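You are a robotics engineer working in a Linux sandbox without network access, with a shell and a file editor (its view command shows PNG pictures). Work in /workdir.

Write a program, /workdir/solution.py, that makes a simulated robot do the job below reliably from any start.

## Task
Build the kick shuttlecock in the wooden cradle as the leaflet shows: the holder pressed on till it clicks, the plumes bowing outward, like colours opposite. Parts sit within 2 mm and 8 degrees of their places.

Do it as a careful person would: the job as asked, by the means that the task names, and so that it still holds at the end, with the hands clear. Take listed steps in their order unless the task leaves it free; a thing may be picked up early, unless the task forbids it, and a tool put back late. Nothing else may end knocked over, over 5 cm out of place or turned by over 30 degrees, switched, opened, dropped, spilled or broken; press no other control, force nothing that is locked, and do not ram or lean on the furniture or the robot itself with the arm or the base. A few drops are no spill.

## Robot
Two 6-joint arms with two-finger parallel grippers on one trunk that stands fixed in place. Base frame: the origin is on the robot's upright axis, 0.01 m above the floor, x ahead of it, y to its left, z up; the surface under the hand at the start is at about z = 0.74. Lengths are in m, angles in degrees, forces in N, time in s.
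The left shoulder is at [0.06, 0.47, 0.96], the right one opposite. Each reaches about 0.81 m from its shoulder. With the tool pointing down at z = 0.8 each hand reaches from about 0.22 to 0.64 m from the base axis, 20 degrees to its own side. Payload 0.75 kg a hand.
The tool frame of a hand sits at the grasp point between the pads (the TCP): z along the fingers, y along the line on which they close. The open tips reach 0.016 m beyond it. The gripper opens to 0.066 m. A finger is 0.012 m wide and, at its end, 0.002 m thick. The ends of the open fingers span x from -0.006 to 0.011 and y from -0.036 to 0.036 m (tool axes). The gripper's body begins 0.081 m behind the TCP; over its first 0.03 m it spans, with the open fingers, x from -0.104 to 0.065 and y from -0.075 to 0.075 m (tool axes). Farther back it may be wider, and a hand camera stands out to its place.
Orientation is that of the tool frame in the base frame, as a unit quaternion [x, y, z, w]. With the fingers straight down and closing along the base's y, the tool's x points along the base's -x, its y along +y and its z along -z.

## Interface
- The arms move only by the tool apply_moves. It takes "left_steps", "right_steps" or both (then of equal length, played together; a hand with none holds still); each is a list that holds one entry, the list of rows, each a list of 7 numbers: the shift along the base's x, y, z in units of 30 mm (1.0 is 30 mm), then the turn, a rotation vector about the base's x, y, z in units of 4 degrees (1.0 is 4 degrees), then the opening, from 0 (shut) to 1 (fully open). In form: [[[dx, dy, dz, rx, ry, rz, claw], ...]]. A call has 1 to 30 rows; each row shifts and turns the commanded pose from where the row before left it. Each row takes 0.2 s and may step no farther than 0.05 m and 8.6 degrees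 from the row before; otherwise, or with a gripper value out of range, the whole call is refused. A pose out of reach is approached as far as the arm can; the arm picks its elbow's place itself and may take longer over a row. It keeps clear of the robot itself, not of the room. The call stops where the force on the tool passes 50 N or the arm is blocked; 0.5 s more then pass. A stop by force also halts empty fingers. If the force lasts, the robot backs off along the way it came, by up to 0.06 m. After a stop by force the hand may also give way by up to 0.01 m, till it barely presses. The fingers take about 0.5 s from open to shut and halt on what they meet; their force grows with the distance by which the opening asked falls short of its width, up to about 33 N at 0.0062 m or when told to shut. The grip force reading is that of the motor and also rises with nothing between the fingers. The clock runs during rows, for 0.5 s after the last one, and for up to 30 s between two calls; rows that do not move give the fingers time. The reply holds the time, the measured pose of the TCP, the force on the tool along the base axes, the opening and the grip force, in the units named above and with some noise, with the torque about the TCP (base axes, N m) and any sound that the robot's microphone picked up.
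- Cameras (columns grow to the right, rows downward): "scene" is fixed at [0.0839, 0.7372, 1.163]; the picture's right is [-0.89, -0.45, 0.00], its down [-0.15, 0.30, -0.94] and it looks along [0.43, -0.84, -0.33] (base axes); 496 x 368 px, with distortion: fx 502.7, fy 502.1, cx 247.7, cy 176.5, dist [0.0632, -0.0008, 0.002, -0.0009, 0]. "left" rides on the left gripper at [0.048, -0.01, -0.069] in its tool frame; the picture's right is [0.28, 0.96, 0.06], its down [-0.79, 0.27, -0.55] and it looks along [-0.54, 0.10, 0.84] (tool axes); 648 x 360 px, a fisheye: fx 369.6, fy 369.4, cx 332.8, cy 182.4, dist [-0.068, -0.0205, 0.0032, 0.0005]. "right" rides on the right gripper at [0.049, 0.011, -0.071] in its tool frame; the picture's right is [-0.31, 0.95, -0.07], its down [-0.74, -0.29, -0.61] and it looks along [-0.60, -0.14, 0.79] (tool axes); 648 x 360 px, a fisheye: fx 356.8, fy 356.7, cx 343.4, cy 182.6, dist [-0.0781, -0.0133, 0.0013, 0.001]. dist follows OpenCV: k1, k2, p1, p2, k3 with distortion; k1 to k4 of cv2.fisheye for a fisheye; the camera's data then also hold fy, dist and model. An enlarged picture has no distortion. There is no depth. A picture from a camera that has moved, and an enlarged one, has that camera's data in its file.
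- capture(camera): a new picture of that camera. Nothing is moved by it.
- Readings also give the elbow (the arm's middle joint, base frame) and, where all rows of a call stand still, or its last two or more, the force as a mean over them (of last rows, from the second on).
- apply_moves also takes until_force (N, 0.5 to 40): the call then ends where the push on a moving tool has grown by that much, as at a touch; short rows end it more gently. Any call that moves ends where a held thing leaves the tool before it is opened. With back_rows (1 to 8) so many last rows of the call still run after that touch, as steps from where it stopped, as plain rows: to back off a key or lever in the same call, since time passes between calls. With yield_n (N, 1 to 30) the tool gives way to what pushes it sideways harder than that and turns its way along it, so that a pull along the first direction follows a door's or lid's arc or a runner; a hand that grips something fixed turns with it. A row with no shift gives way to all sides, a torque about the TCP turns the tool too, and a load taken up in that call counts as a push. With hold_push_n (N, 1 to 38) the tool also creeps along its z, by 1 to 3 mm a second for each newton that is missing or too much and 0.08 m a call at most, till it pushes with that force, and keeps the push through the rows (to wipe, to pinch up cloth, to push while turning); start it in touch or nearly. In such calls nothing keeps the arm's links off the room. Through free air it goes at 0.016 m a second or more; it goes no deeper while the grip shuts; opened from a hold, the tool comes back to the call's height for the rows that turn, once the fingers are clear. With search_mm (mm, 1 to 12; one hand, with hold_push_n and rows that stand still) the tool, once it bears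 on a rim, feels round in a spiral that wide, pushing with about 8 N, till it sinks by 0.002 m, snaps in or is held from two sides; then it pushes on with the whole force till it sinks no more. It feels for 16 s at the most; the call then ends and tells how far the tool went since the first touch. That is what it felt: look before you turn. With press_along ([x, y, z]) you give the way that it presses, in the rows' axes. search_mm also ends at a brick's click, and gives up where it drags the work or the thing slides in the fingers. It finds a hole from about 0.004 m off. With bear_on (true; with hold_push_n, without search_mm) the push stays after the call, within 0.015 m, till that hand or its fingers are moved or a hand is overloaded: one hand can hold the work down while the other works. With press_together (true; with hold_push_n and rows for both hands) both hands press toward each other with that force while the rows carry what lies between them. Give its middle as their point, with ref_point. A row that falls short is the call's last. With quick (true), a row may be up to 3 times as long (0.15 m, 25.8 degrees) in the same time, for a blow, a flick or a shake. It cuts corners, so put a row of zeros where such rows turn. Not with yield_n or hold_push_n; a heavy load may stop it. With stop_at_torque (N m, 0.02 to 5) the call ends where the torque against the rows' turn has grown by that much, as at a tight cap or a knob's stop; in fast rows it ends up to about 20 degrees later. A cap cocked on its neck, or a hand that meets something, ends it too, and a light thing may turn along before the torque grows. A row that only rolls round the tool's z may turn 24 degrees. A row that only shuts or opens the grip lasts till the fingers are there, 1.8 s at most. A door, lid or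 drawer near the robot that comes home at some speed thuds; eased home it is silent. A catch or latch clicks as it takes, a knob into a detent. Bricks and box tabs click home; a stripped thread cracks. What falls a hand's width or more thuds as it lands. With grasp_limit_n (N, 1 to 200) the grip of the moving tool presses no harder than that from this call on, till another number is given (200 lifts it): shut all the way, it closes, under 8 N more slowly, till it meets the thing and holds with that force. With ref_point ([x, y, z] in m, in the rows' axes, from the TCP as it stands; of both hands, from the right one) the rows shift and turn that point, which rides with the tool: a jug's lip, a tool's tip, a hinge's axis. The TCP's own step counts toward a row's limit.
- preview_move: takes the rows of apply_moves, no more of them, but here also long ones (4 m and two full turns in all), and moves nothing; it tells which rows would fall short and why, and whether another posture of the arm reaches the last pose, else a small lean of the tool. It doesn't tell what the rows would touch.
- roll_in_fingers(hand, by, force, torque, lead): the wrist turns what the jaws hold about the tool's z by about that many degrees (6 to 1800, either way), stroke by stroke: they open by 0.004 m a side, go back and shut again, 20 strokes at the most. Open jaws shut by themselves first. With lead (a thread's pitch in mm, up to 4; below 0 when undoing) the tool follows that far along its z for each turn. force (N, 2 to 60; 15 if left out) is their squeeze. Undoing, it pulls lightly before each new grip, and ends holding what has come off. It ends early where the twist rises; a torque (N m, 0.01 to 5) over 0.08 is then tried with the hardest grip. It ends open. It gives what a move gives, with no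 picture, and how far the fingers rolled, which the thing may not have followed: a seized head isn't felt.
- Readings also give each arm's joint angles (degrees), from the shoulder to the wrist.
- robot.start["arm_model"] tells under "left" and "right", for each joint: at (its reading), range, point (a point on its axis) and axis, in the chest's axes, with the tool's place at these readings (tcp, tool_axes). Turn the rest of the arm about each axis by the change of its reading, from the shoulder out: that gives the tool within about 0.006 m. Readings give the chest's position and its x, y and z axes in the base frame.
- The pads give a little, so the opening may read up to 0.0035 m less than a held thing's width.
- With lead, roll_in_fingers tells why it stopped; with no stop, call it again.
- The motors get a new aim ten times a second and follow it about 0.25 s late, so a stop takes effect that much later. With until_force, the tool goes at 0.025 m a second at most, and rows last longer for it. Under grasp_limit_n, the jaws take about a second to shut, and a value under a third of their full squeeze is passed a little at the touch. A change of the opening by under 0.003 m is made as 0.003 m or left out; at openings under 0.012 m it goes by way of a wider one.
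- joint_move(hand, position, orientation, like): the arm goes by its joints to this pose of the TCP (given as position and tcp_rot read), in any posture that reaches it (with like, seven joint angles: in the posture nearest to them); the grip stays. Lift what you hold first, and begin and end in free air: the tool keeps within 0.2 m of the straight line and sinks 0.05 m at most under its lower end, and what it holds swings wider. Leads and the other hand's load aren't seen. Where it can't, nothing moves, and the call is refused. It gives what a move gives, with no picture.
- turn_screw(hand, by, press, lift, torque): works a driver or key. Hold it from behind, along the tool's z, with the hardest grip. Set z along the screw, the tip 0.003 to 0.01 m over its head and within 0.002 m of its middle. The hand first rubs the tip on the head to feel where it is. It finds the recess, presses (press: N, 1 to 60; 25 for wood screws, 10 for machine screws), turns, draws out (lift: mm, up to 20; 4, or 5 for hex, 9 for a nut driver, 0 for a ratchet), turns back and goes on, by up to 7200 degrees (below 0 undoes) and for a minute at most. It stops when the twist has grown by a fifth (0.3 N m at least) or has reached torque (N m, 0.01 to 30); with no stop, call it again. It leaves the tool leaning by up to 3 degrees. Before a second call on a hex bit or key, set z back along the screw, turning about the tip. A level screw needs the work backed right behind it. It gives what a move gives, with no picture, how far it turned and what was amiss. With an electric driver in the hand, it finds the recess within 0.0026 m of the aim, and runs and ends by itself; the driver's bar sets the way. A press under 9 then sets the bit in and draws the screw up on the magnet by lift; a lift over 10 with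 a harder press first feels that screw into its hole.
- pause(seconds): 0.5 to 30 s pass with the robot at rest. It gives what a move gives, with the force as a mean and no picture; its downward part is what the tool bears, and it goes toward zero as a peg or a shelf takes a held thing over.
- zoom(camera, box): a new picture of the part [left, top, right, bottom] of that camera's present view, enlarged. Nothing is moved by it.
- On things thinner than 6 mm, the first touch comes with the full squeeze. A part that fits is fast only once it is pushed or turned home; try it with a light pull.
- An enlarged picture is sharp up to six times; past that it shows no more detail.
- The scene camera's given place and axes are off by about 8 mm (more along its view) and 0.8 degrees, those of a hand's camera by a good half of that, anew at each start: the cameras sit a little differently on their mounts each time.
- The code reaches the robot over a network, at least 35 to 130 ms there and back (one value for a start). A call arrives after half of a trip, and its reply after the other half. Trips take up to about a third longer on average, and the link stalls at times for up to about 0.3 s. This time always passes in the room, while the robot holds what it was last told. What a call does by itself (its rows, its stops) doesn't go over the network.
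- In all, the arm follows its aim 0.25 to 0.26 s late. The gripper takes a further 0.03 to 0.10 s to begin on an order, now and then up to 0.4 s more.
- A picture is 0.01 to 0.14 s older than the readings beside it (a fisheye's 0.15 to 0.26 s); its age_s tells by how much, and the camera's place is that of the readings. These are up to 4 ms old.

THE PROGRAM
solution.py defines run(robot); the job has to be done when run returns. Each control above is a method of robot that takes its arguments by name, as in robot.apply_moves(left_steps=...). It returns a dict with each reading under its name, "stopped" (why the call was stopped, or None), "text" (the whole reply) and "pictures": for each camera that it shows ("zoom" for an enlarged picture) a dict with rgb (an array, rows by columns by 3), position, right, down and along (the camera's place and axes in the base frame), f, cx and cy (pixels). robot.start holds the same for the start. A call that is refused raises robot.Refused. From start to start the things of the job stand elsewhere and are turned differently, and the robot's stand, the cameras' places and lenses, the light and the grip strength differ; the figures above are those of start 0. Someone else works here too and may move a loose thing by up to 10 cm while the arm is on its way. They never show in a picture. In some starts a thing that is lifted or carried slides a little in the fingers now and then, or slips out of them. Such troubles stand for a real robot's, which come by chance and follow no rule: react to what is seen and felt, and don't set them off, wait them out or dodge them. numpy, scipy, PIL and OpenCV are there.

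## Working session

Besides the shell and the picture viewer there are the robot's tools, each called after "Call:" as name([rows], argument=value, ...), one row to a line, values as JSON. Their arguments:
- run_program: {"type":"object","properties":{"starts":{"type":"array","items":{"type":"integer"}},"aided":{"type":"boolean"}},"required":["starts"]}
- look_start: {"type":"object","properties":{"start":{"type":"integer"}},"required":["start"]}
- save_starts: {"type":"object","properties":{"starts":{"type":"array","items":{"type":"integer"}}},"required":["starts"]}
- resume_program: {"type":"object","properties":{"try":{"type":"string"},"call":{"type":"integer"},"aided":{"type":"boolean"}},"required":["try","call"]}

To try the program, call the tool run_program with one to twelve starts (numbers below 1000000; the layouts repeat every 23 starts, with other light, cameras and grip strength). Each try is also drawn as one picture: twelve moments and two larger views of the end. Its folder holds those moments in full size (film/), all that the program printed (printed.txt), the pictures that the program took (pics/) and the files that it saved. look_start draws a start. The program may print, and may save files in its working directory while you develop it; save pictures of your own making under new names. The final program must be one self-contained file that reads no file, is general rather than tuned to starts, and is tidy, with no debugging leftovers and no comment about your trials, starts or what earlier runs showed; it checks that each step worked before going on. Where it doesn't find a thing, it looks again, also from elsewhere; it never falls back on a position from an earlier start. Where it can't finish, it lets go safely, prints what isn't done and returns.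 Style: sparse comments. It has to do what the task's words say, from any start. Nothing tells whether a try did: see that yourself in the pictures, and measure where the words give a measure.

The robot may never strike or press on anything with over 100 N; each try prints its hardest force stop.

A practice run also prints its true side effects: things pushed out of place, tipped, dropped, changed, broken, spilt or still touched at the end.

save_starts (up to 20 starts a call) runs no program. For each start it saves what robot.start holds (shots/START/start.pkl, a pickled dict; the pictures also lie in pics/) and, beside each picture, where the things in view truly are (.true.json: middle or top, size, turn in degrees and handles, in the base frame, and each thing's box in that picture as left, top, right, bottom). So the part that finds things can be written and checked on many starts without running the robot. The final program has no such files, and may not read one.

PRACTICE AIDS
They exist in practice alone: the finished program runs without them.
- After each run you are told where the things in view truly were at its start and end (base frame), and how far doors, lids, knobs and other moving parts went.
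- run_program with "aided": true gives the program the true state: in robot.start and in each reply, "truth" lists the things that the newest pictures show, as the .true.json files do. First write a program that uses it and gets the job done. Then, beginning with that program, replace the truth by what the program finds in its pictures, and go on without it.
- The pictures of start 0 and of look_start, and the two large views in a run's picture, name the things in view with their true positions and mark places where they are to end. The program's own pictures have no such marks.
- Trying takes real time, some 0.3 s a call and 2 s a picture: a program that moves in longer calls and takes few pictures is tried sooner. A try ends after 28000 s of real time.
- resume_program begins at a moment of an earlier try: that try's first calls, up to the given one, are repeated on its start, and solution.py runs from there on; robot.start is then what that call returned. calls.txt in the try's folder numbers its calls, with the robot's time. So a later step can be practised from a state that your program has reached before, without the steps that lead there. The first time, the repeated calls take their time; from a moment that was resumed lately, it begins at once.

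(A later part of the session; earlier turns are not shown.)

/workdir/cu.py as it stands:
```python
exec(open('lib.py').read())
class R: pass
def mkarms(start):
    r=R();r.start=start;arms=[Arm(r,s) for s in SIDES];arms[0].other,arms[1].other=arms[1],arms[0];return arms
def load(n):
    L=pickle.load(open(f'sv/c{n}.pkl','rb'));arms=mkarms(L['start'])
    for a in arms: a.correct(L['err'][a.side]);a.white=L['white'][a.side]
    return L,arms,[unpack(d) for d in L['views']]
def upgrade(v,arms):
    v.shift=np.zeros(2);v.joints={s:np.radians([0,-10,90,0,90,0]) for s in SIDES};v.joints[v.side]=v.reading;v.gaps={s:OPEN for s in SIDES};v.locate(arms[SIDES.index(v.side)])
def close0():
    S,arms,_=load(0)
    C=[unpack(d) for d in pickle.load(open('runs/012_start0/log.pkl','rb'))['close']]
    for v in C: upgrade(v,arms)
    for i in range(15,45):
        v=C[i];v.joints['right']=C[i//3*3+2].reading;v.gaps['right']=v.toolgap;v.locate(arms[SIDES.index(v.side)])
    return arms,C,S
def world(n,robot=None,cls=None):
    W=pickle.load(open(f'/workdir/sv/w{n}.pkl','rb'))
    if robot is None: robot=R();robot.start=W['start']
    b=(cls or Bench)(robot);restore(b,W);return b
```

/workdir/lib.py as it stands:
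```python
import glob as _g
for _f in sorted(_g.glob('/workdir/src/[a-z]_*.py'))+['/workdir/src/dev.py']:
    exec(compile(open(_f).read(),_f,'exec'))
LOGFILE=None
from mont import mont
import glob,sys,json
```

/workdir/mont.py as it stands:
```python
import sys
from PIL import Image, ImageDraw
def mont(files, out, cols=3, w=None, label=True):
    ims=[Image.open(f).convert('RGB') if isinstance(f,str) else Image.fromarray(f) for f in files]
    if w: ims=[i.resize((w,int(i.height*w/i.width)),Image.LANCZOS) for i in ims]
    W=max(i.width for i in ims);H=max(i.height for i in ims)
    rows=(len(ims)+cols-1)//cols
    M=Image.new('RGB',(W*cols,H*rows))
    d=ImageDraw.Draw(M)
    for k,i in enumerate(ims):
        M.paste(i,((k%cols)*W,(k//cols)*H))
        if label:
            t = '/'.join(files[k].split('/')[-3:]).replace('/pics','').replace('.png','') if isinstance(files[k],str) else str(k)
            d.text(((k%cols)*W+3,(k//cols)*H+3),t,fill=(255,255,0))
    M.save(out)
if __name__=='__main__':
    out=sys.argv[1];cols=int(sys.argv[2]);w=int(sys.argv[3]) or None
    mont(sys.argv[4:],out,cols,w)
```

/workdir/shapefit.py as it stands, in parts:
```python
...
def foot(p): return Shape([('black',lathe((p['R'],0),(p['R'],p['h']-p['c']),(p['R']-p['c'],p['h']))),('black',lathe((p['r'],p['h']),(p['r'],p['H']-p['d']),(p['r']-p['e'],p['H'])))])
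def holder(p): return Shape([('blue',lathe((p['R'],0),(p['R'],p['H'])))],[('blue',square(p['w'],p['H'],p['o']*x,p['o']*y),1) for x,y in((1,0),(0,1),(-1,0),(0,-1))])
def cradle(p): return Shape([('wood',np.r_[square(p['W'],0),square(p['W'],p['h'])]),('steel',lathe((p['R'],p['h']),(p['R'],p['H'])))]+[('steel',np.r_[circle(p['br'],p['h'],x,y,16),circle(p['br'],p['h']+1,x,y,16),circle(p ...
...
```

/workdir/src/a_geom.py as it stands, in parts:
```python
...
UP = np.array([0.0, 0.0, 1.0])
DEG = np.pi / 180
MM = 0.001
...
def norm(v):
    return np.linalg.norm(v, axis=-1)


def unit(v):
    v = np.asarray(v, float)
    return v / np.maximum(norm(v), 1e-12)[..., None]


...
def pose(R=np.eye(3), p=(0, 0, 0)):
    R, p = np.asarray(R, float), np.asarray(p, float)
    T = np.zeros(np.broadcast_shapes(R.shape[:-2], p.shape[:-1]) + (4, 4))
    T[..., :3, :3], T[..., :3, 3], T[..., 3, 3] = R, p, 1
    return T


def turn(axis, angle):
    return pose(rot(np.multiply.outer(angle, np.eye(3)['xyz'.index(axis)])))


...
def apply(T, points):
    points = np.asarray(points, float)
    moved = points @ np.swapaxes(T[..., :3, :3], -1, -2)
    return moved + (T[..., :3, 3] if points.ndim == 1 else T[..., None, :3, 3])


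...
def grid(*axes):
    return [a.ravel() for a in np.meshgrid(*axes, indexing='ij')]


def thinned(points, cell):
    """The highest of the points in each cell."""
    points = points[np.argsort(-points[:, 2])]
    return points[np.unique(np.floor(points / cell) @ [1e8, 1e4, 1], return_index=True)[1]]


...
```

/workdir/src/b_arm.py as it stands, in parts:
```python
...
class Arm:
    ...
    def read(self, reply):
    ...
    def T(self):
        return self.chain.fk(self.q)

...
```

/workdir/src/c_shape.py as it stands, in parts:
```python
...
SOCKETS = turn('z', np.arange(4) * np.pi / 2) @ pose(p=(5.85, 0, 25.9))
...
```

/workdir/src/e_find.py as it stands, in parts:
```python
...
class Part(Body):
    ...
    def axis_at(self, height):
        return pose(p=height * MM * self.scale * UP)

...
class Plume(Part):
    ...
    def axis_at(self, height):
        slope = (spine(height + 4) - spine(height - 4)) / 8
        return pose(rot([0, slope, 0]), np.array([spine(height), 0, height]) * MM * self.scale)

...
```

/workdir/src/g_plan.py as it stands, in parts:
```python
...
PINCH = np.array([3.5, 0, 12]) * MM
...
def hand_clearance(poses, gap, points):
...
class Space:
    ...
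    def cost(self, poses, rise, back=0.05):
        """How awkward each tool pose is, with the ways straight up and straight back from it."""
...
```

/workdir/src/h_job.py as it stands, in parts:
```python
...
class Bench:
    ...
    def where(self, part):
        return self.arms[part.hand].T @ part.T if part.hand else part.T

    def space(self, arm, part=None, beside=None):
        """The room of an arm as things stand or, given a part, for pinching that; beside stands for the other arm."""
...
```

```bash
cd /workdir; ls shots | tr '\n' ' '; python -c "
from PIL import Image
for f in ('v/l1.png','v/l2.png'): print(Image.open(f).size)"; ls v | tr '\n' ' '
```

```text
0 1 10 12 13 14 15 16 17 18 19 2 23 24 27 3 31 4 46 47 5 6 7 8 9 a.png b.png h0.png h1.png h10.png h12.png h13.png h14.png h15.png h16.png h17.png h18.png h19.png h2.png h3.png h4.png h5.png h6.png h7.png h8.png h9.png l1 l2 m.png o0.png o1.png o10.png o12.png o13.png o14.png o15.png o16.png o17.png o18.png o19.png o2.png o3.png o4.png o5.png o6.png o7.png o8.png o9.png Traceback (most recent call last):
  File "<string>", line 3, in <module>
    for f in ('v/l1.png','v/l2.png'): print(Image.open(f).size)
                                            ~~~~~~~~~~^^^
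    fp = builtins.open(filename, "rb")
FileNotFoundError: [Errno 2] No such file or directory: 'v/l1.png'
```

View /workdir/v/l1.png

```text
The path /workdir/v/l1.png does not exist. Please provide a valid path.
```

```bash
cd /workdir; ls shots/23 shots/23/pics; python - <<'E'
import cv2,glob,numpy as np
ims=[]
for n in sorted(int(x.split('/')[-1]) for x in glob.glob('shots/*')):
    im=cv2.imread(glob.glob(f'shots/{n}/pics/*scene.png')[0])
    c=cv2.resize(im[30:230,0:230],None,fx=1.35,fy=1.35,interpolation=cv2.INTER_CUBIC);cv2.putText(c,str(n),(3,15),0,.5,(0,255,255));ims.append(c)
while len(ims)%6: ims.append(ims[0]*0)
cv2.imwrite('/tmp/m.png',np.vstack([np.hstack(ims[i:i+6]) for i in range(0,len(ims),6)]))
E
```

```text
shots/23:
pics
start.pkl

shots/23/pics:
000_left.json
000_left.png
000_left.true.json
000_right.json
000_right.png
000_right.true.json
000_scene.json
000_scene.png
000_scene.true.json
```

View /tmp/m.png

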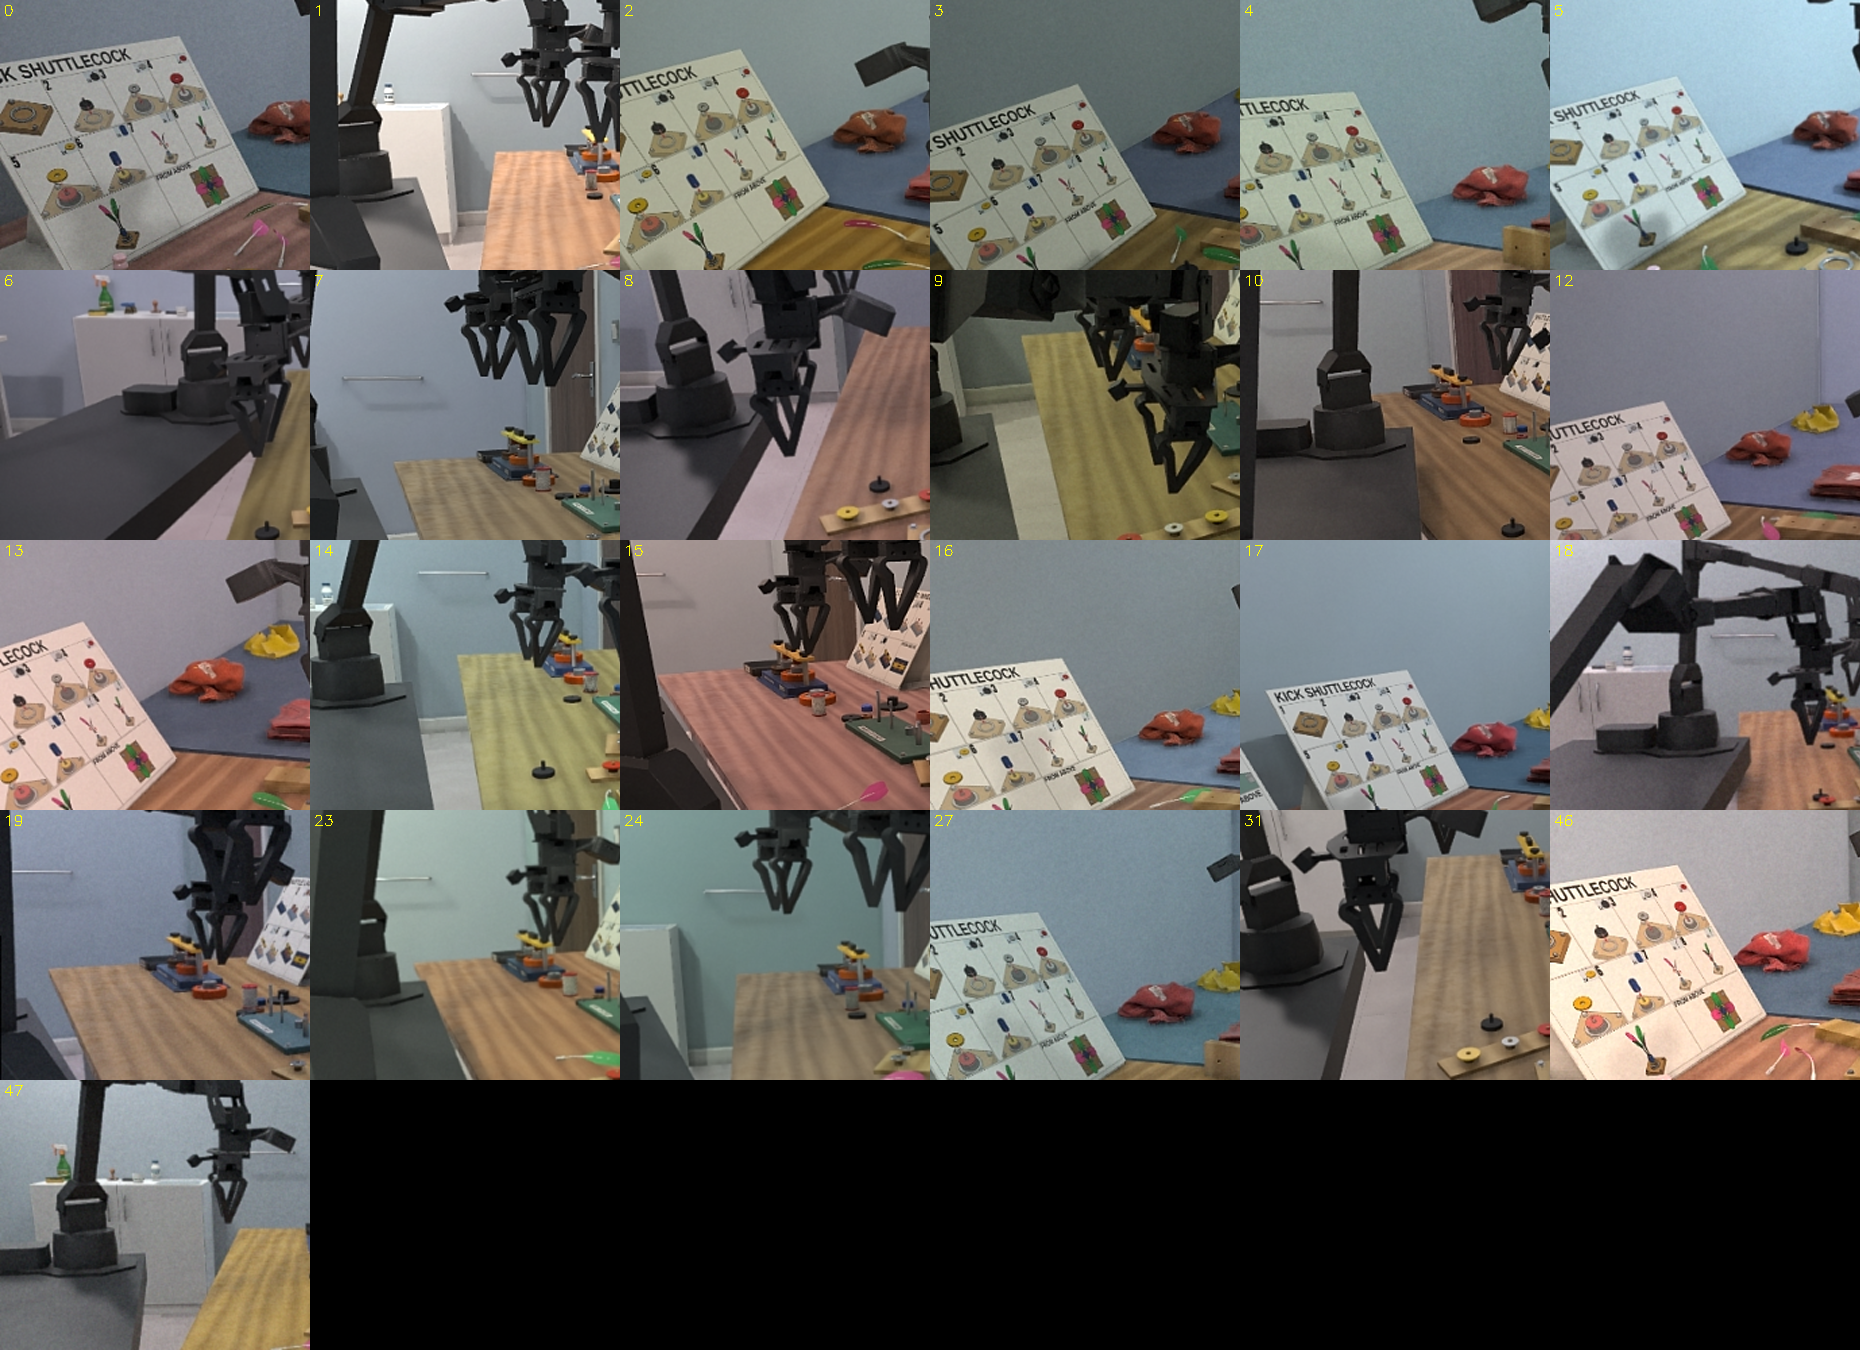

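```bash
cd /workdir; ls runs/030_start2/film; python mont.py /tmp/m.png 4 470 runs/030_start2/pics/015_zoom.png runs/030_start2/pics/018_zoom.png runs/030_start14/s02[1-6].jpg
```

```text
00_0s.png
01_0s.png
02_6s.png
03_6s.png
04_6s.png
05_13s.png
06_13s.png
07_18s.png
08_18s.png
09_18s.png
10_23s.png
11_23s.png
```

View /tmp/m.png

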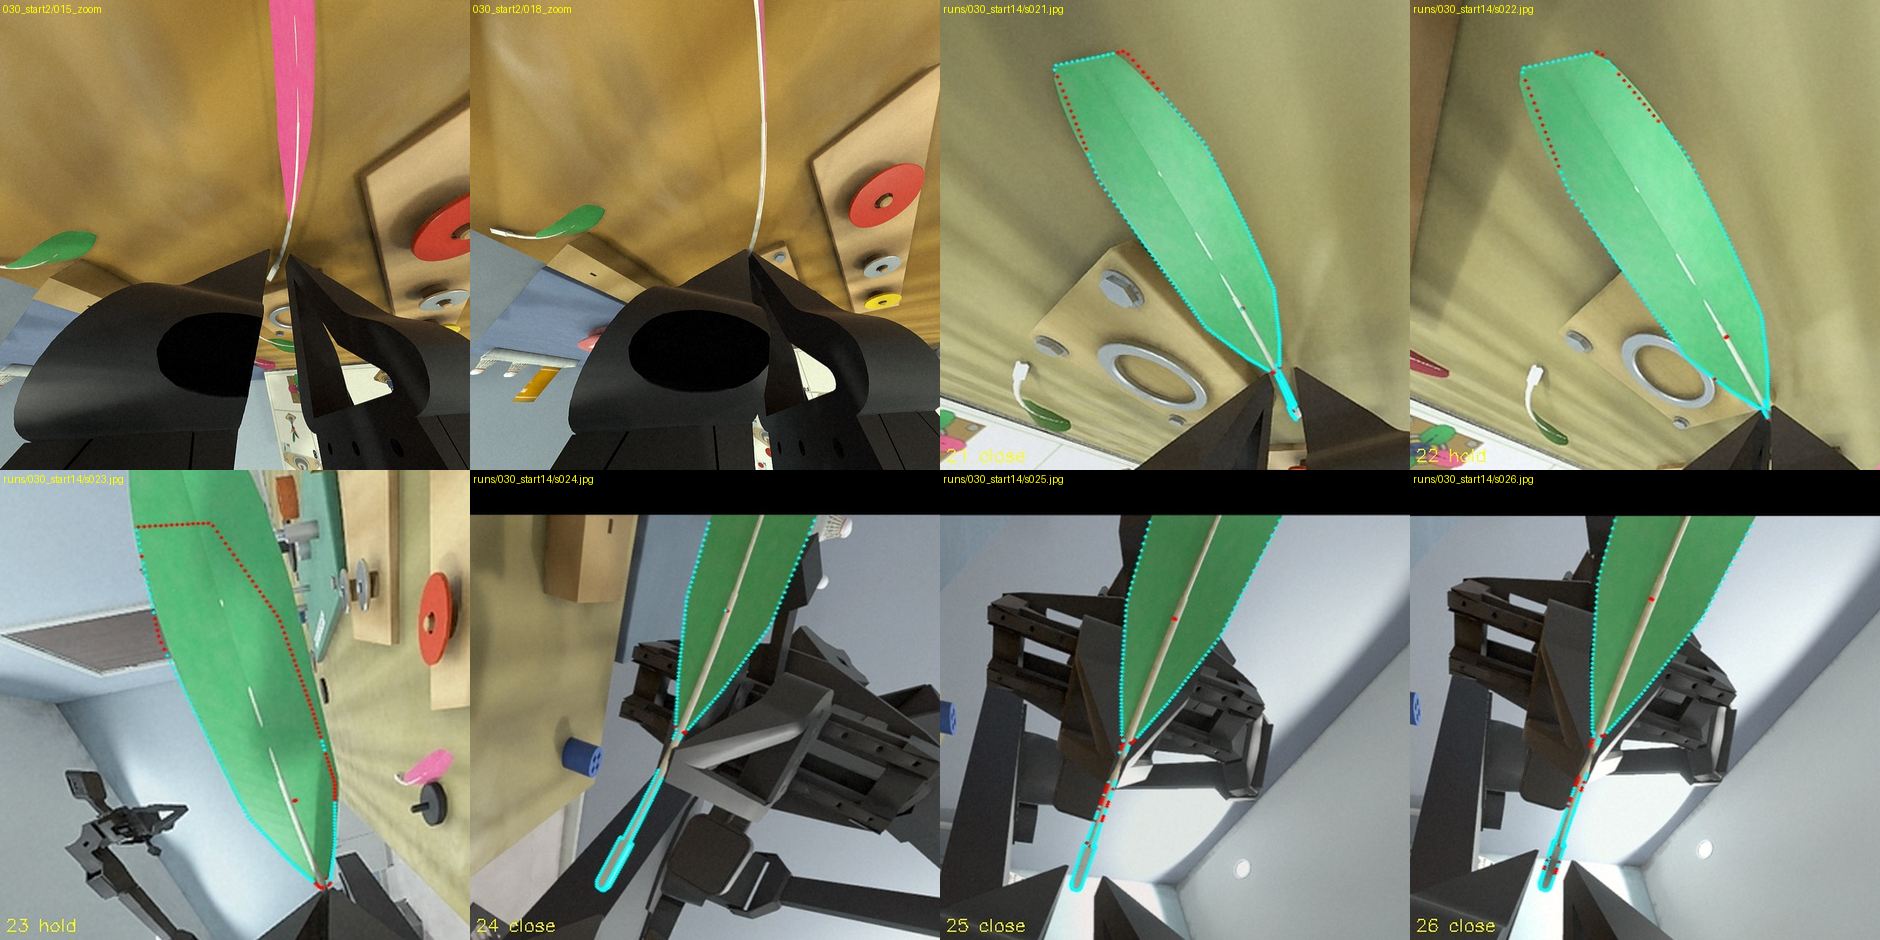

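```bash
cd /workdir
cat > t22.py <<'E'
exec(open('cu.py').read())
LOGFILE='/tmp/t20.log'
for n in sys.argv[1:]:
    b=world(n);s=b.foot.scale*MM
    b.cradle.T=b.cradle.T@turn('z',-np.round(np.arctan2(b.cradle.T[1,0],b.cradle.T[0,0])/(np.pi/2))*np.pi/2)
    for p,z in ((b.foot,12),(b.washer,21),(b.red,23),(b.yellow,26),(b.holder,29)): p.T=b.cradle.T@pose(p=z*s*UP)
    seat=lambda k:b.holder.T@pose(SOCKETS[k,:3,:3],(SOCKETS[k,:3,3]-17*UP)*s)
    b.plumes[0].T,b.plumes[1].T=seat(1),seat(3)
    o=[]
    for k,p in ((0,b.plumes[2]),(2,b.plumes[3])):
      for hs in ([29,38,48],[75,85],[95],[105],[112],[119]):
        h,yaw,lean=grid(hs,np.arange(4)*np.pi/2 if hs[0]<60 else np.array([.5,1.5])*np.pi,np.arange(-180,180,10)*DEG)
        G=np.array([p.axis_at(x) for x in h])@turn('z',yaw)@turn('y',np.pi+lean)@pose(p=-PINCH)
        ok=hand_clearance(G,0.009,thinned(p.shape.skin*p.scale,3*MM))>0
        c=np.array([np.where(ok,b.space(a,p).cost(seat(k)@G,0.03),np.inf) for a in b.arms.values()]);a,i=np.unravel_index(c.argmin(),c.shape)
        z=(seat(k)@G[i])[:3,2];o.append(f'{h[i]}{"LR"[a]} {c.min():.1f} az{np.arctan2(z[1],z[0])/DEG:.0f} p{-np.arcsin(z[2])/DEG:.0f}')
        if k==2: break
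      p.T=seat(k)
    print(n,b.cradle.T[:2,3],f'{np.arctan2(b.cradle.T[1,0],b.cradle.T[0,0])/DEG:.0f}',' | '.join(o),flush=True)
E
export OMP_NUM_THREADS=1; python t22.py 0 1 2 3 4 5 6 7 8 9 > /tmp/a.txt & python t22.py 10 12 13 14 15 16 17 18 19 > /tmp/b.txt; wait; cat /tmp/a.txt /tmp/b.txt
```

```text
0 [ 0.47 -0.07] 1 29R 4.1 az92 p20 | 75R 22.0 az87 p-9 | 95R 5.9 az122 p42 | 105R 1.3 az110 p24 | 112R 0.7 az112 p23 | 119R 0.4 az99 p6 | 48R 1.4 az1 p11
1 [ 0.44 -0.09] -11 29R 4.5 az80 p20 | 75R 22.2 az75 p-9 | 95R 0.2 az120 p49 | 105R 0.1 az115 p38 | 112R 0.1 az108 p29 | 119R 0.1 az105 p16 | 48R 1.3 az-11 p1
2 [ 0.44 -0.01] -7 29L 3.9 az-97 p10 | 85R 17.5 az111 p43 | 95R 0.8 az114 p42 | 105R 0.3 az110 p31 | 112R 0.2 az104 p22 | 119R 0.2 az100 p11 | 48L 1.6 az-7 p11
3 [0.5 0.1] -13 29L 4.6 az-103 p10 | 75L 20.9 az-99 p-9 | 95L 34.5 az-92 p-17 | 105R 8.1 az90 p16 | 112R 5.9 az91 p15 | 119R 2.1 az86 p6 | 48L 1.3 az-13 p10
4 [ 0.41 -0.06] -14 29L 4.7 az-105 p10 | 75L 22.2 az-100 p-9 | 95R 0.1 az117 p49 | 105R 0.1 az111 p38 | 112R 0.1 az113 p36 | 119R 0.1 az111 p21 | 48R 1.2 az-14 p11
5 [0.47 0.06] -5 29L 4.2 az-95 p10 | 75L 20.7 az-91 p-9 | 95L 6.5 az-117 p34 | 105L 1.7 az-114 p23 | 112L 1.0 az-108 p15 | 119L 0.6 az-103 p6 | 48L 1.1 az-5 p1
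6 [0.5  0.04] 12 29L 4.5 az-79 p10 | 75L 21.0 az-70 p-18 | 95L 2.7 az-109 p42 | 105L 0.8 az-105 p31 | 112L 0.3 az-98 p23 | 119L 0.3 az-95 p12 | 48R 1.5 az12 p21
7 [ 0.48 -0.08] -3 29R 4.4 az88 p20 | 75R 22.6 az83 p-9 | 95R 1.2 az117 p42 | 105R 0.5 az113 p31 | 112R 0.3 az107 p22 | 119R 0.3 az103 p11 | 48R 1.4 az-3 p10
8 [0.5  0.13] -1 29L 3.8 az-91 p10 | 75L 21.9 az-87 p-9 | 95L 6.2 az-114 p34 | 105L 1.5 az-110 p24 | 112L 0.9 az-111 p23 | 119L 0.5 az-99 p6 | 48L 1.3 az-1 p1
9 [0.48 0.02] -2 29L 3.9 az-93 p10 | 75L 21.9 az-88 p-9 | 95L 16.1 az-108 p26 | 105L 5.3 az-112 p23 | 112L 1.8 az-106 p15 | 119L 1.0 az-101 p6 | 48L 1.4 az-2 p11
10 [0.48 0.01] 14 29L 4.1 az-77 p10 | 75L 20.1 az-72 p-9 | 95L 2.4 az-107 p42 | 105L 0.5 az-103 p31 | 112L 0.2 az-97 p23 | 119L 0.2 az-93 p11 | 48R 1.3 az14 p10
12 [ 0.47 -0.12] -8 29R 4.9 az83 p20 | 75R 22.0 az78 p-9 | 95R 0.6 az123 p49 | 105R 0.2 az109 p31 | 112R 0.1 az111 p30 | 119R 0.1 az108 p17 | 48R 1.1 az-8 p0
13 [0.48 0.04] 1 29L 3.7 az-90 p10 | 75L 19.8 az-85 p-9 | 95L 6.3 az-112 p34 | 105L 1.4 az-108 p24 | 112L 0.9 az-109 p23 | 119L 0.5 az-97 p6 | 48L 1.5 az1 p10
14 [ 0.49 -0.08] -3 29R 4.4 az87 p20 | 75R 22.7 az83 p-9 | 95R 2.8 az117 p42 | 105R 0.9 az113 p31 | 112R 0.4 az107 p23 | 119R 0.4 az103 p11 | 48R 1.3 az-3 p0
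15 [ 0.47 -0.23] -1 29R 4.8 az90 p20 | 75R 22.5 az85 p-9 | 95R 0.6 az130 p49 | 105R 0.3 az116 p31 | 112R 0.2 az110 p22 | 119R 0.2 az106 p11 | 48R 1.3 az-1 p20
16 [ 0.47 -0.13] -9 29R 4.6 az82 p20 | 75R 22.4 az77 p-9 | 95R 0.3 az121 p49 | 105R 0.2 az108 p31 | 112R 0.1 az109 p30 | 119R 0.1 az107 p17 | 48R 1.2 az-9 p-0
17 [ 0.49 -0.15] -11 29R 4.8 az79 p20 | 75R 22.7 az75 p-9 | 95R 0.6 az119 p49 | 105R 0.2 az105 p31 | 112R 0.1 az107 p30 | 119R 0.1 az104 p17 | 48R 1.1 az-11 p-0
18 [0.45 0.15] 8 29L 3.7 az-83 p10 | 85L 16.8 az-110 p44 | 95L 0.1 az-123 p49 | 105L 0.1 az-118 p38 | 112L 0.1 az-110 p30 | 119L 0.1 az-108 p17 | 48L 1.5 az8 p0
19 [ 0.46 -0.12] -3 29R 4.3 az88 p20 | 75R 23.1 az83 p-9 | 95R 0.7 az117 p42 | 105R 0.2 az113 p31 | 112R 0.1 az107 p22 | 119R 0.2 az103 p11 | 48R 1.4 az-3 p0
```

```bash
cd /workdir; cat > t23.py <<'E'
exec(open('cu.py').read())
for n in [0,1,2,3,4,5,6,7,8,9,10,12,13,14,15,16,17,18,19]:
    b=world(n);s=b.foot.scale;P=lambda p:p.T[:3,3]-b.table*UP
    D=[P(d) for d in b.decoys]
    u=unit(P(b.red)-P(b.yellow))
    sk=np.concatenate([apply(p.T,p.shape.skin*s) for p in b.plumes])
    over=[norm((sk-q.T[:3,3])[:,:2]).min()/MM for q in (b.cradle,b.foot,b.washer,b.red,b.yellow,b.holder)]
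    print(n,f'{s:.2f}','washer',(P(b.washer)/MM).round(),'off line',(norm(np.cross(P(b.washer)-P(b.red),u))/MM).round(),'r,y',np.round([norm(P(b.washer)-P(x))/MM for x in (b.red,b.yellow)]),'decoys',np.ravel(D).__truediv__(MM).round(),(norm(D[0]-D[-1])/MM).round() if D else '','near',np.round(over))
T=json.load(open('shots/0/pics/000_scene.true.json'))
for t in T if isinstance(T,list) else T.values():
    if 'tension disc' in str(t) or 'washer' in str(t): print(t)
E
python t23.py; grep "steel washer" /tmp/t17.log | tail -19 | cut -c1-200 | sed 's/np.float64//g'
```

```text
0 0.96 washer [494.  63.  17.] off line 1.0 r,y [70. 69.] decoys [540. 152.  19. 534. 215.  18.] 64.0 near [ 96. 205.  91.  93.  70. 327.]
1 0.98 washer [433.  -4.  17.] off line 1.0 r,y [70. 70.] decoys [516. 152.  19. 554. 206.  18.] 65.0 near [34. 94. 69. 68. 75. 41.]
2 0.93 washer [464.  95.  16.] off line 0.0 r,y [67. 68.] decoys [565. 218.  17. 559. 279.  18.] 61.0 near [ 49.  86. 120.  70. 151.  37.]
3 1.02 washer [528. 203.  19.] off line 1.0 r,y [73. 74.] decoys [598. 300.  19. 628. 354.  19.] 61.0 near [ 34.  46. 145. 140. 180.  44.]
4 1.03 washer [514.  -4.  18.] off line 1.0 r,y [74. 74.] decoys [485. 196.  18. 532. 236.  18.] 62.0 near [82. 54. 17. 25. 16. 24.]
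5 1.04 washer [441. 188.  18.] off line 0.0 r,y [75. 75.] decoys [520. 307.  17. 545. 364.  17.] 63.0 near [ 39. 101. 154.  96. 140.  56.]
6 1.06 washer [459. 166.  18.] off line 0.0 r,y [76. 76.] decoys [504. 279.  19. 478. 342.  19.] 68.0 near [ 65. 123. 153. 100. 178.  71.]
7 0.98 washer [514.  42.  17.] off line 1.0 r,y [70. 71.] decoys [527. 157.  18. 517. 216.  17.] 60.0 near [ 69. 114.  88.  61.  57.  54.]
8 1.00 washer [426. 232.  18.] off line 1.0 r,y [71. 73.] decoys [644. 329.  17. 607. 378.  18.] 61.0 near [ 65. 277. 192. 176. 197.  73.]
9 0.99 washer [393. 134.  18.] off line 0.0 r,y [70. 71.] decoys [570. 214.  17. 543. 269.  17.] 61.0 near [ 46. 106. 125. 167.  77.  72.]
10 1.02 washer [519. 139.  18.] off line 1.0 r,y [74. 73.] decoys [504. 233.  20. 492. 298.  20.] 66.0 near [ 52.  84.  81. 122.  89.  50.]
12 1.06 washer [513.   1.  19.] off line 1.0 r,y [77. 75.] decoys [607. 103.  19. 628. 163.  18.] 64.0 near [ 53. 104.  57.  25. 131. 175.]
13 0.96 washer [495. 183.  17.] off line 0.0 r,y [69. 70.] decoys [533. 292.  19. 522. 357.  20.] 66.0 near [ 35.  99. 109.  95. 136. 106.]
14 0.99 washer [542.  56.  18.] off line 2.0 r,y [73. 72.] decoys [533. 183.  20. 554. 245.  21.] 66.0 near [ 63. 135. 118.  75. 147.  88.]
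15 1.06 washer [ 493. -123.   19.] off line 0.0 r,y [76. 76.] decoys [564.  32.  20. 587.  93.  20.] 66.0 near [ 82.  72.  62.  57. 122. 111.]
16 1.00 washer [485.  33.  17.] off line 0.0 r,y [72. 72.] decoys [598. 111.  18. 619. 166.  18.] 59.0 near [ 66. 125.  82.  71. 101. 110.]
17 1.04 washer [445. -43.  18.] off line 0.0 r,y [74. 75.] decoys [563.  56.  18. 582. 113.  18.] 60.0 near [ 62. 176.  79.  75.  75.  20.]
18 0.93 washer [433. 293.  17.] off line 0.0 r,y [66. 67.] decoys [474. 402.  21. 466. 471.  22.] 69.0 near [ 45. 198.  97. 149.  73.  74.]
19 0.98 washer [465.   3.  18.] off line 0.0 r,y [71. 69.] decoys [530.  85.  18. 521. 145.  18.] 60.0 near [54. 43. 42. 78. 27. 37.]
[{'name': 'rubber foot', 'centre': [0.358, -0.084, 0.753], 'size': [0.036, 0.036, 0.025], 'yaw': -109.0, 'tilt': 0, 'foot_top_z': [0.74, 0.765], 'box': [306, 221, 326, 237]}, {'name': 'steel washer', 'centre': [0.487, 0.064, 0.758], 'size': [0.027, 0.027, 0.002], 'yaw': -73.0, 'tilt': 0, 'foot_top_z': [0.757, 0.759], 'box': [208, 239, 224, 247]}, {'name': 'red disc', 'centre': [0.418, 0.065, 0.759], 'size': [0.035, 0.035, 0.003], 'yaw': 81.0, 'tilt': 0, 'foot_top_z': [0.757, 0.76], 'box': [241, 246, 262, 257]}, {'name': 'yellow disc', 'centre': [0.556, 0.064, 0.759], 'size': [0.035, 0.035, 0.003], 'yaw': -72.0, 'tilt': 0, 'foot_top_z': [0.757, 0.76], 'box': [174, 230, 193, 240]}, {'name': 'pink plume', 'centre': [0.586, -0.059, 0.743], 'size': [0.045, 0.024, 0.121], 'yaw': 7.0, 'tilt': 76, 'foot_top_z': [0.704, 0.782], 'box': [203, 199, 214, 229]}, {'name': 'green plume', 'centre': [0.415, 0.192, 0.743], 'size': [0.045, 0.024, 0.121], 'yaw': 28.0, 'tilt': 76, 'foot_top_z': [0.704, 0.782], 'box': [195, 276, 236, 323]}, {'name': 'pink plume', 'centre': [0.646, -0.075, 0.743], 'size': [0.045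, 0.024, 0.121], 'yaw': -14.0, 'tilt': 76, 'foot_top_z': [0.704, 0.782], 'box': [173, 192, 199, 220]}, {'name': 'green plume', 'centre': [0.669, -0.19, 0.743], 'size': [0.045, 0.024, 0.121], 'yaw': 123.0, 'tilt': 76, 'foot_top_z': [0.704, 0.782], 'box': [180, 180, 228, 192]}, {'name': 'feather holder', 'centre': [0.274, -0.198, 0.753], 'size': [0.023, 0.023, 0.025], 'yaw': 111.0, 'tilt': 0, 'foot_top_z': [0.74, 0.765], 'box': [369, 205, 382, 222]}, {'name': 'peg board', 'centre': [0.493, 0.065, 0.752], 'size': [0.052, 0.231, 0.023], 'yaw': -90.0, 'tilt': 0, 'foot_top_z': [0.74, 0.763], 'box': [151, 229, 280, 275]}, {'name': 'feather block', 'centre': [0.504, -0.173, 0.751], 'size': [0.058, 0.231, 0.021], 'yaw': -110.0, 'tilt': 0, 'foot_top_z': [0.74, 0.761], 'box': [221, 178, 316, 223]}, {'name': 'tension disc', 'centre': [0.533, 0.152, 0.76], 'size': [0.028, 0.028, 0.004], 'yaw': 95.0, 'tilt': 0, 'foot_top_z': [0.758, 0.762], 'box': [156, 254, 174, 264]}, {'name': 'tension disc', 'centre': [0.527, 0.215, 0.76], 'size': [0.028, 0.028, 0.004], 'yaw': 95.0, 'tilt': 0, 'foot_top_z': [0.758, 0.762], 'box': [134, 272, 152, 284]}, {'name': 'tension buffer', 'centre': [0.602, 0.159, 0.754], 'size': [0.018, 0.018, 0.012], 'yaw': 95.0, 'tilt': 0, 'foot_top_z': [0.748, 0.76], 'box': [123, 249, 135, 260]}, {'name': 'brass pillar', 'centre': [0.596, 0.222, 0.762], 'size': [0.016, 0.016, 0.028], 'yaw': 95.0, 'tilt': 0, 'foot_top_z': [0.748, 0.777], 'box': [98, 258, 110, 279]}, {'name': 'parts board', 'centre': [0.604, 0.191, 0.753], 'size': [0.124, 0.219, 0.025], 'yaw': -85.0, 'tilt': 0, 'foot_top_z': [0.74, 0.765], 'box': [32, 239, 193, 306]}]
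[30] steel washer [(0.87, (0.957)), (0.85, (0.983)), (0.85, (0.982))]
[31] steel washer [(0.87, (1.019)), (0.84, (1.027)), (0.84, (1.026))]
[65] steel washer [(0.86, (1.054)), (0.83, (0.97)), (0.82, (0.978))]
[66] steel washer [(0.86, (0.979)), (0.83, (1.006)), (0.83, (1.004))]
[100] steel washer [(0.87, (0.963)), (0.84, (1.004)), (0.83, (1.001))]
[101] steel washer [(0.87, (0.926)), (0.85, (0.931)), (0.84, (0.932))]
[136] steel washer [(0.87, (0.992)), (0.84, (1.012)), (0.84, (1.01))]
[136] steel washer [(0.87, (1.02)), (0.85, (0.941)), (0.84, (0.941))]
[169] steel washer [(0.87, (1.058)), (0.85, (1.004)), (0.84, (1.001))]
[170] steel washer [(0.85, (1.028)), (0.84, (0.948)), (0.83, (0.951))]
[204] steel washer [(0.87, (1.051)), (0.84, (0.972)), (0.83, (0.974))]
[205] steel washer [(0.86, (0.997)), (0.84, (0.909)), (0.83, (0.915))]
[239] steel washer [(0.86, (1.031)), (0.85, (0.915)), (0.84, (0.921))]
[243] steel washer [(0.87, (1.056)), (0.84, (1.038)), (0.83, (1.021))]
[274] steel washer [(0.88, (0.929)), (0.83, (1.051)), (0.83, (1.038))]
[283] steel washer [(0.87, (0.976)), (0.84, (0.935)), (0.84, (0.932))]
[314] steel washer [(0.87, (0.974)), (0.85, (0.915)), (0.84, (0.928))]
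[336] steel washer [(0.87, (1.002)), (0.83, (0.947)), (0.82, (0.947))]
[384] steel washer [(0.86, (0.985)), (0.83, (0.94)), (0.83, (0.936))]
```

```bash
cd /workdir; grep -hE "after press|placed|pressed|NOTE" runs/029_start1/log.txt runs/029_start8/log.txt | cut -c1-150 | grep -v pressed
```

```text
[61] after press 4 [0.19 0.42 1.85 0.46 0.43 0.65] [ 3.7  2.9 -1.4]
[69] after press 8 [0.33 0.19 1.87 0.87 0.5  0.63] [7.  6.1 0.7]
[77] after press 14 [-0.61  0.14  0.72  1.37  0.65  0.55] [4.5 3.7 0. ]
[86] after press 22 [-0.84 -0.07  0.04  0.61  0.43  0.48] [ 1.  -0.3 -0.9]
[96] after press 32 [-0.88 -0.03  0.04  0.65  0.59  0.44] [ 5.3  3.3 -1.3]
[101] placed rubber foot [-0.46  0.29  0.2  -0.23 -0.08 45.  ]
[187] placed steel washer [-0.16 -0.04  0.44  2.58 -0.84  0.04]
[247] placed red disc [-0.21  0.15  0.   -0.29 -0.18  0.  ]
[312] placed yellow disc [-0.16 -0.08 -0.1   0.19 -0.03  0.  ]
[396] after press 4 [ 0.06  0.27  6.25 -0.57  0.18  0.08] [-2.6 -3.5  2.2]
[417] after press 8 [ 0.01 -0.17  4.92 -0.95  0.28 -0.12] [-4.8 -5.1  3.3]
[438] after press 14 [ 0.09  0.07  3.94 -0.97  0.41 -0.14] [-1.8 -2.9  4. ]
[455]   NOTE 361.9 None ['heard: snap'] ['stopped', 'text', 'heard', 'pictures']
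[479] after press 22 [-0.04 -0.15 -0.8  -1.08  0.46 -0.17] [-0.2 -1.1  0.9]
[545] after press 32 [ 0.01 -0.01 -0.67  0.13  0.48  0.05] [0.8 0.4 0.9]
[554] placed feather holder [ 0.06 -0.07 -0.63  0.49  0.83  0.03]
[61] after press 4 [ 0.07 -0.14  0.56  4.8   1.67 -0.07] [-4.8  3.5  3.2]
[68] after press 8 [ 0.13 -0.12  0.67  5.06  1.66 -0.16] [-0.7  1.   3.4]
[77] after press 14 [-0.24  0.03  0.59  4.92  1.65 -0.15] [-5.2  3.4  1.7]
[87] after press 22 [ 0.24 -0.19  0.09  3.75  0.81 -0.2 ] [-0.7  0.5  2.7]
[98] after press 32 [ 0.31 -0.15 -0.    3.08  0.63 -0.14] [-0.1  0.   2.8]
[102] placed rubber foot [  0.44  -0.26   0.88   0.21  -0.59 120.  ]
[171] placed steel washer [-0.2   0.38  0.5  -2.27 -0.71  0.  ]
[241] placed red disc [ 0.22 -0.02  0.05 -0.26 -0.25  0.  ]
[307] placed yellow disc [-0.07 -0.28 -0.03 -2.19  1.68  0.01]
[451] after press 4 [0.09 0.08 5.53 0.13 0.41 0.44] [-3.5  2.9  2.3]
[474] after press 8 [-0.1   0.02  3.95  0.52  0.26  0.51] [-2.3  3.1  1.9]
[487]   NOTE 365.9 None ['heard: snap'] ['stopped', 'text', 'heard', 'pictures']
[500] after press 14 [-0.51  0.18 -0.5   0.77  0.24  0.54] [ 4.6 -3.6  1.4]
[545] after press 22 [-0.45  0.44 -2.15  0.57 -0.12  0.46] [ 7.2 -4.2  1.8]
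[604] after press 32 [-0.47  0.05 -2.73  1.31 -0.84  0.53] [ 1.3 -1.4  1.7]
[613] placed feather holder [-0.3   0.03 -2.06 -1.37 -0.91  0.52]
```

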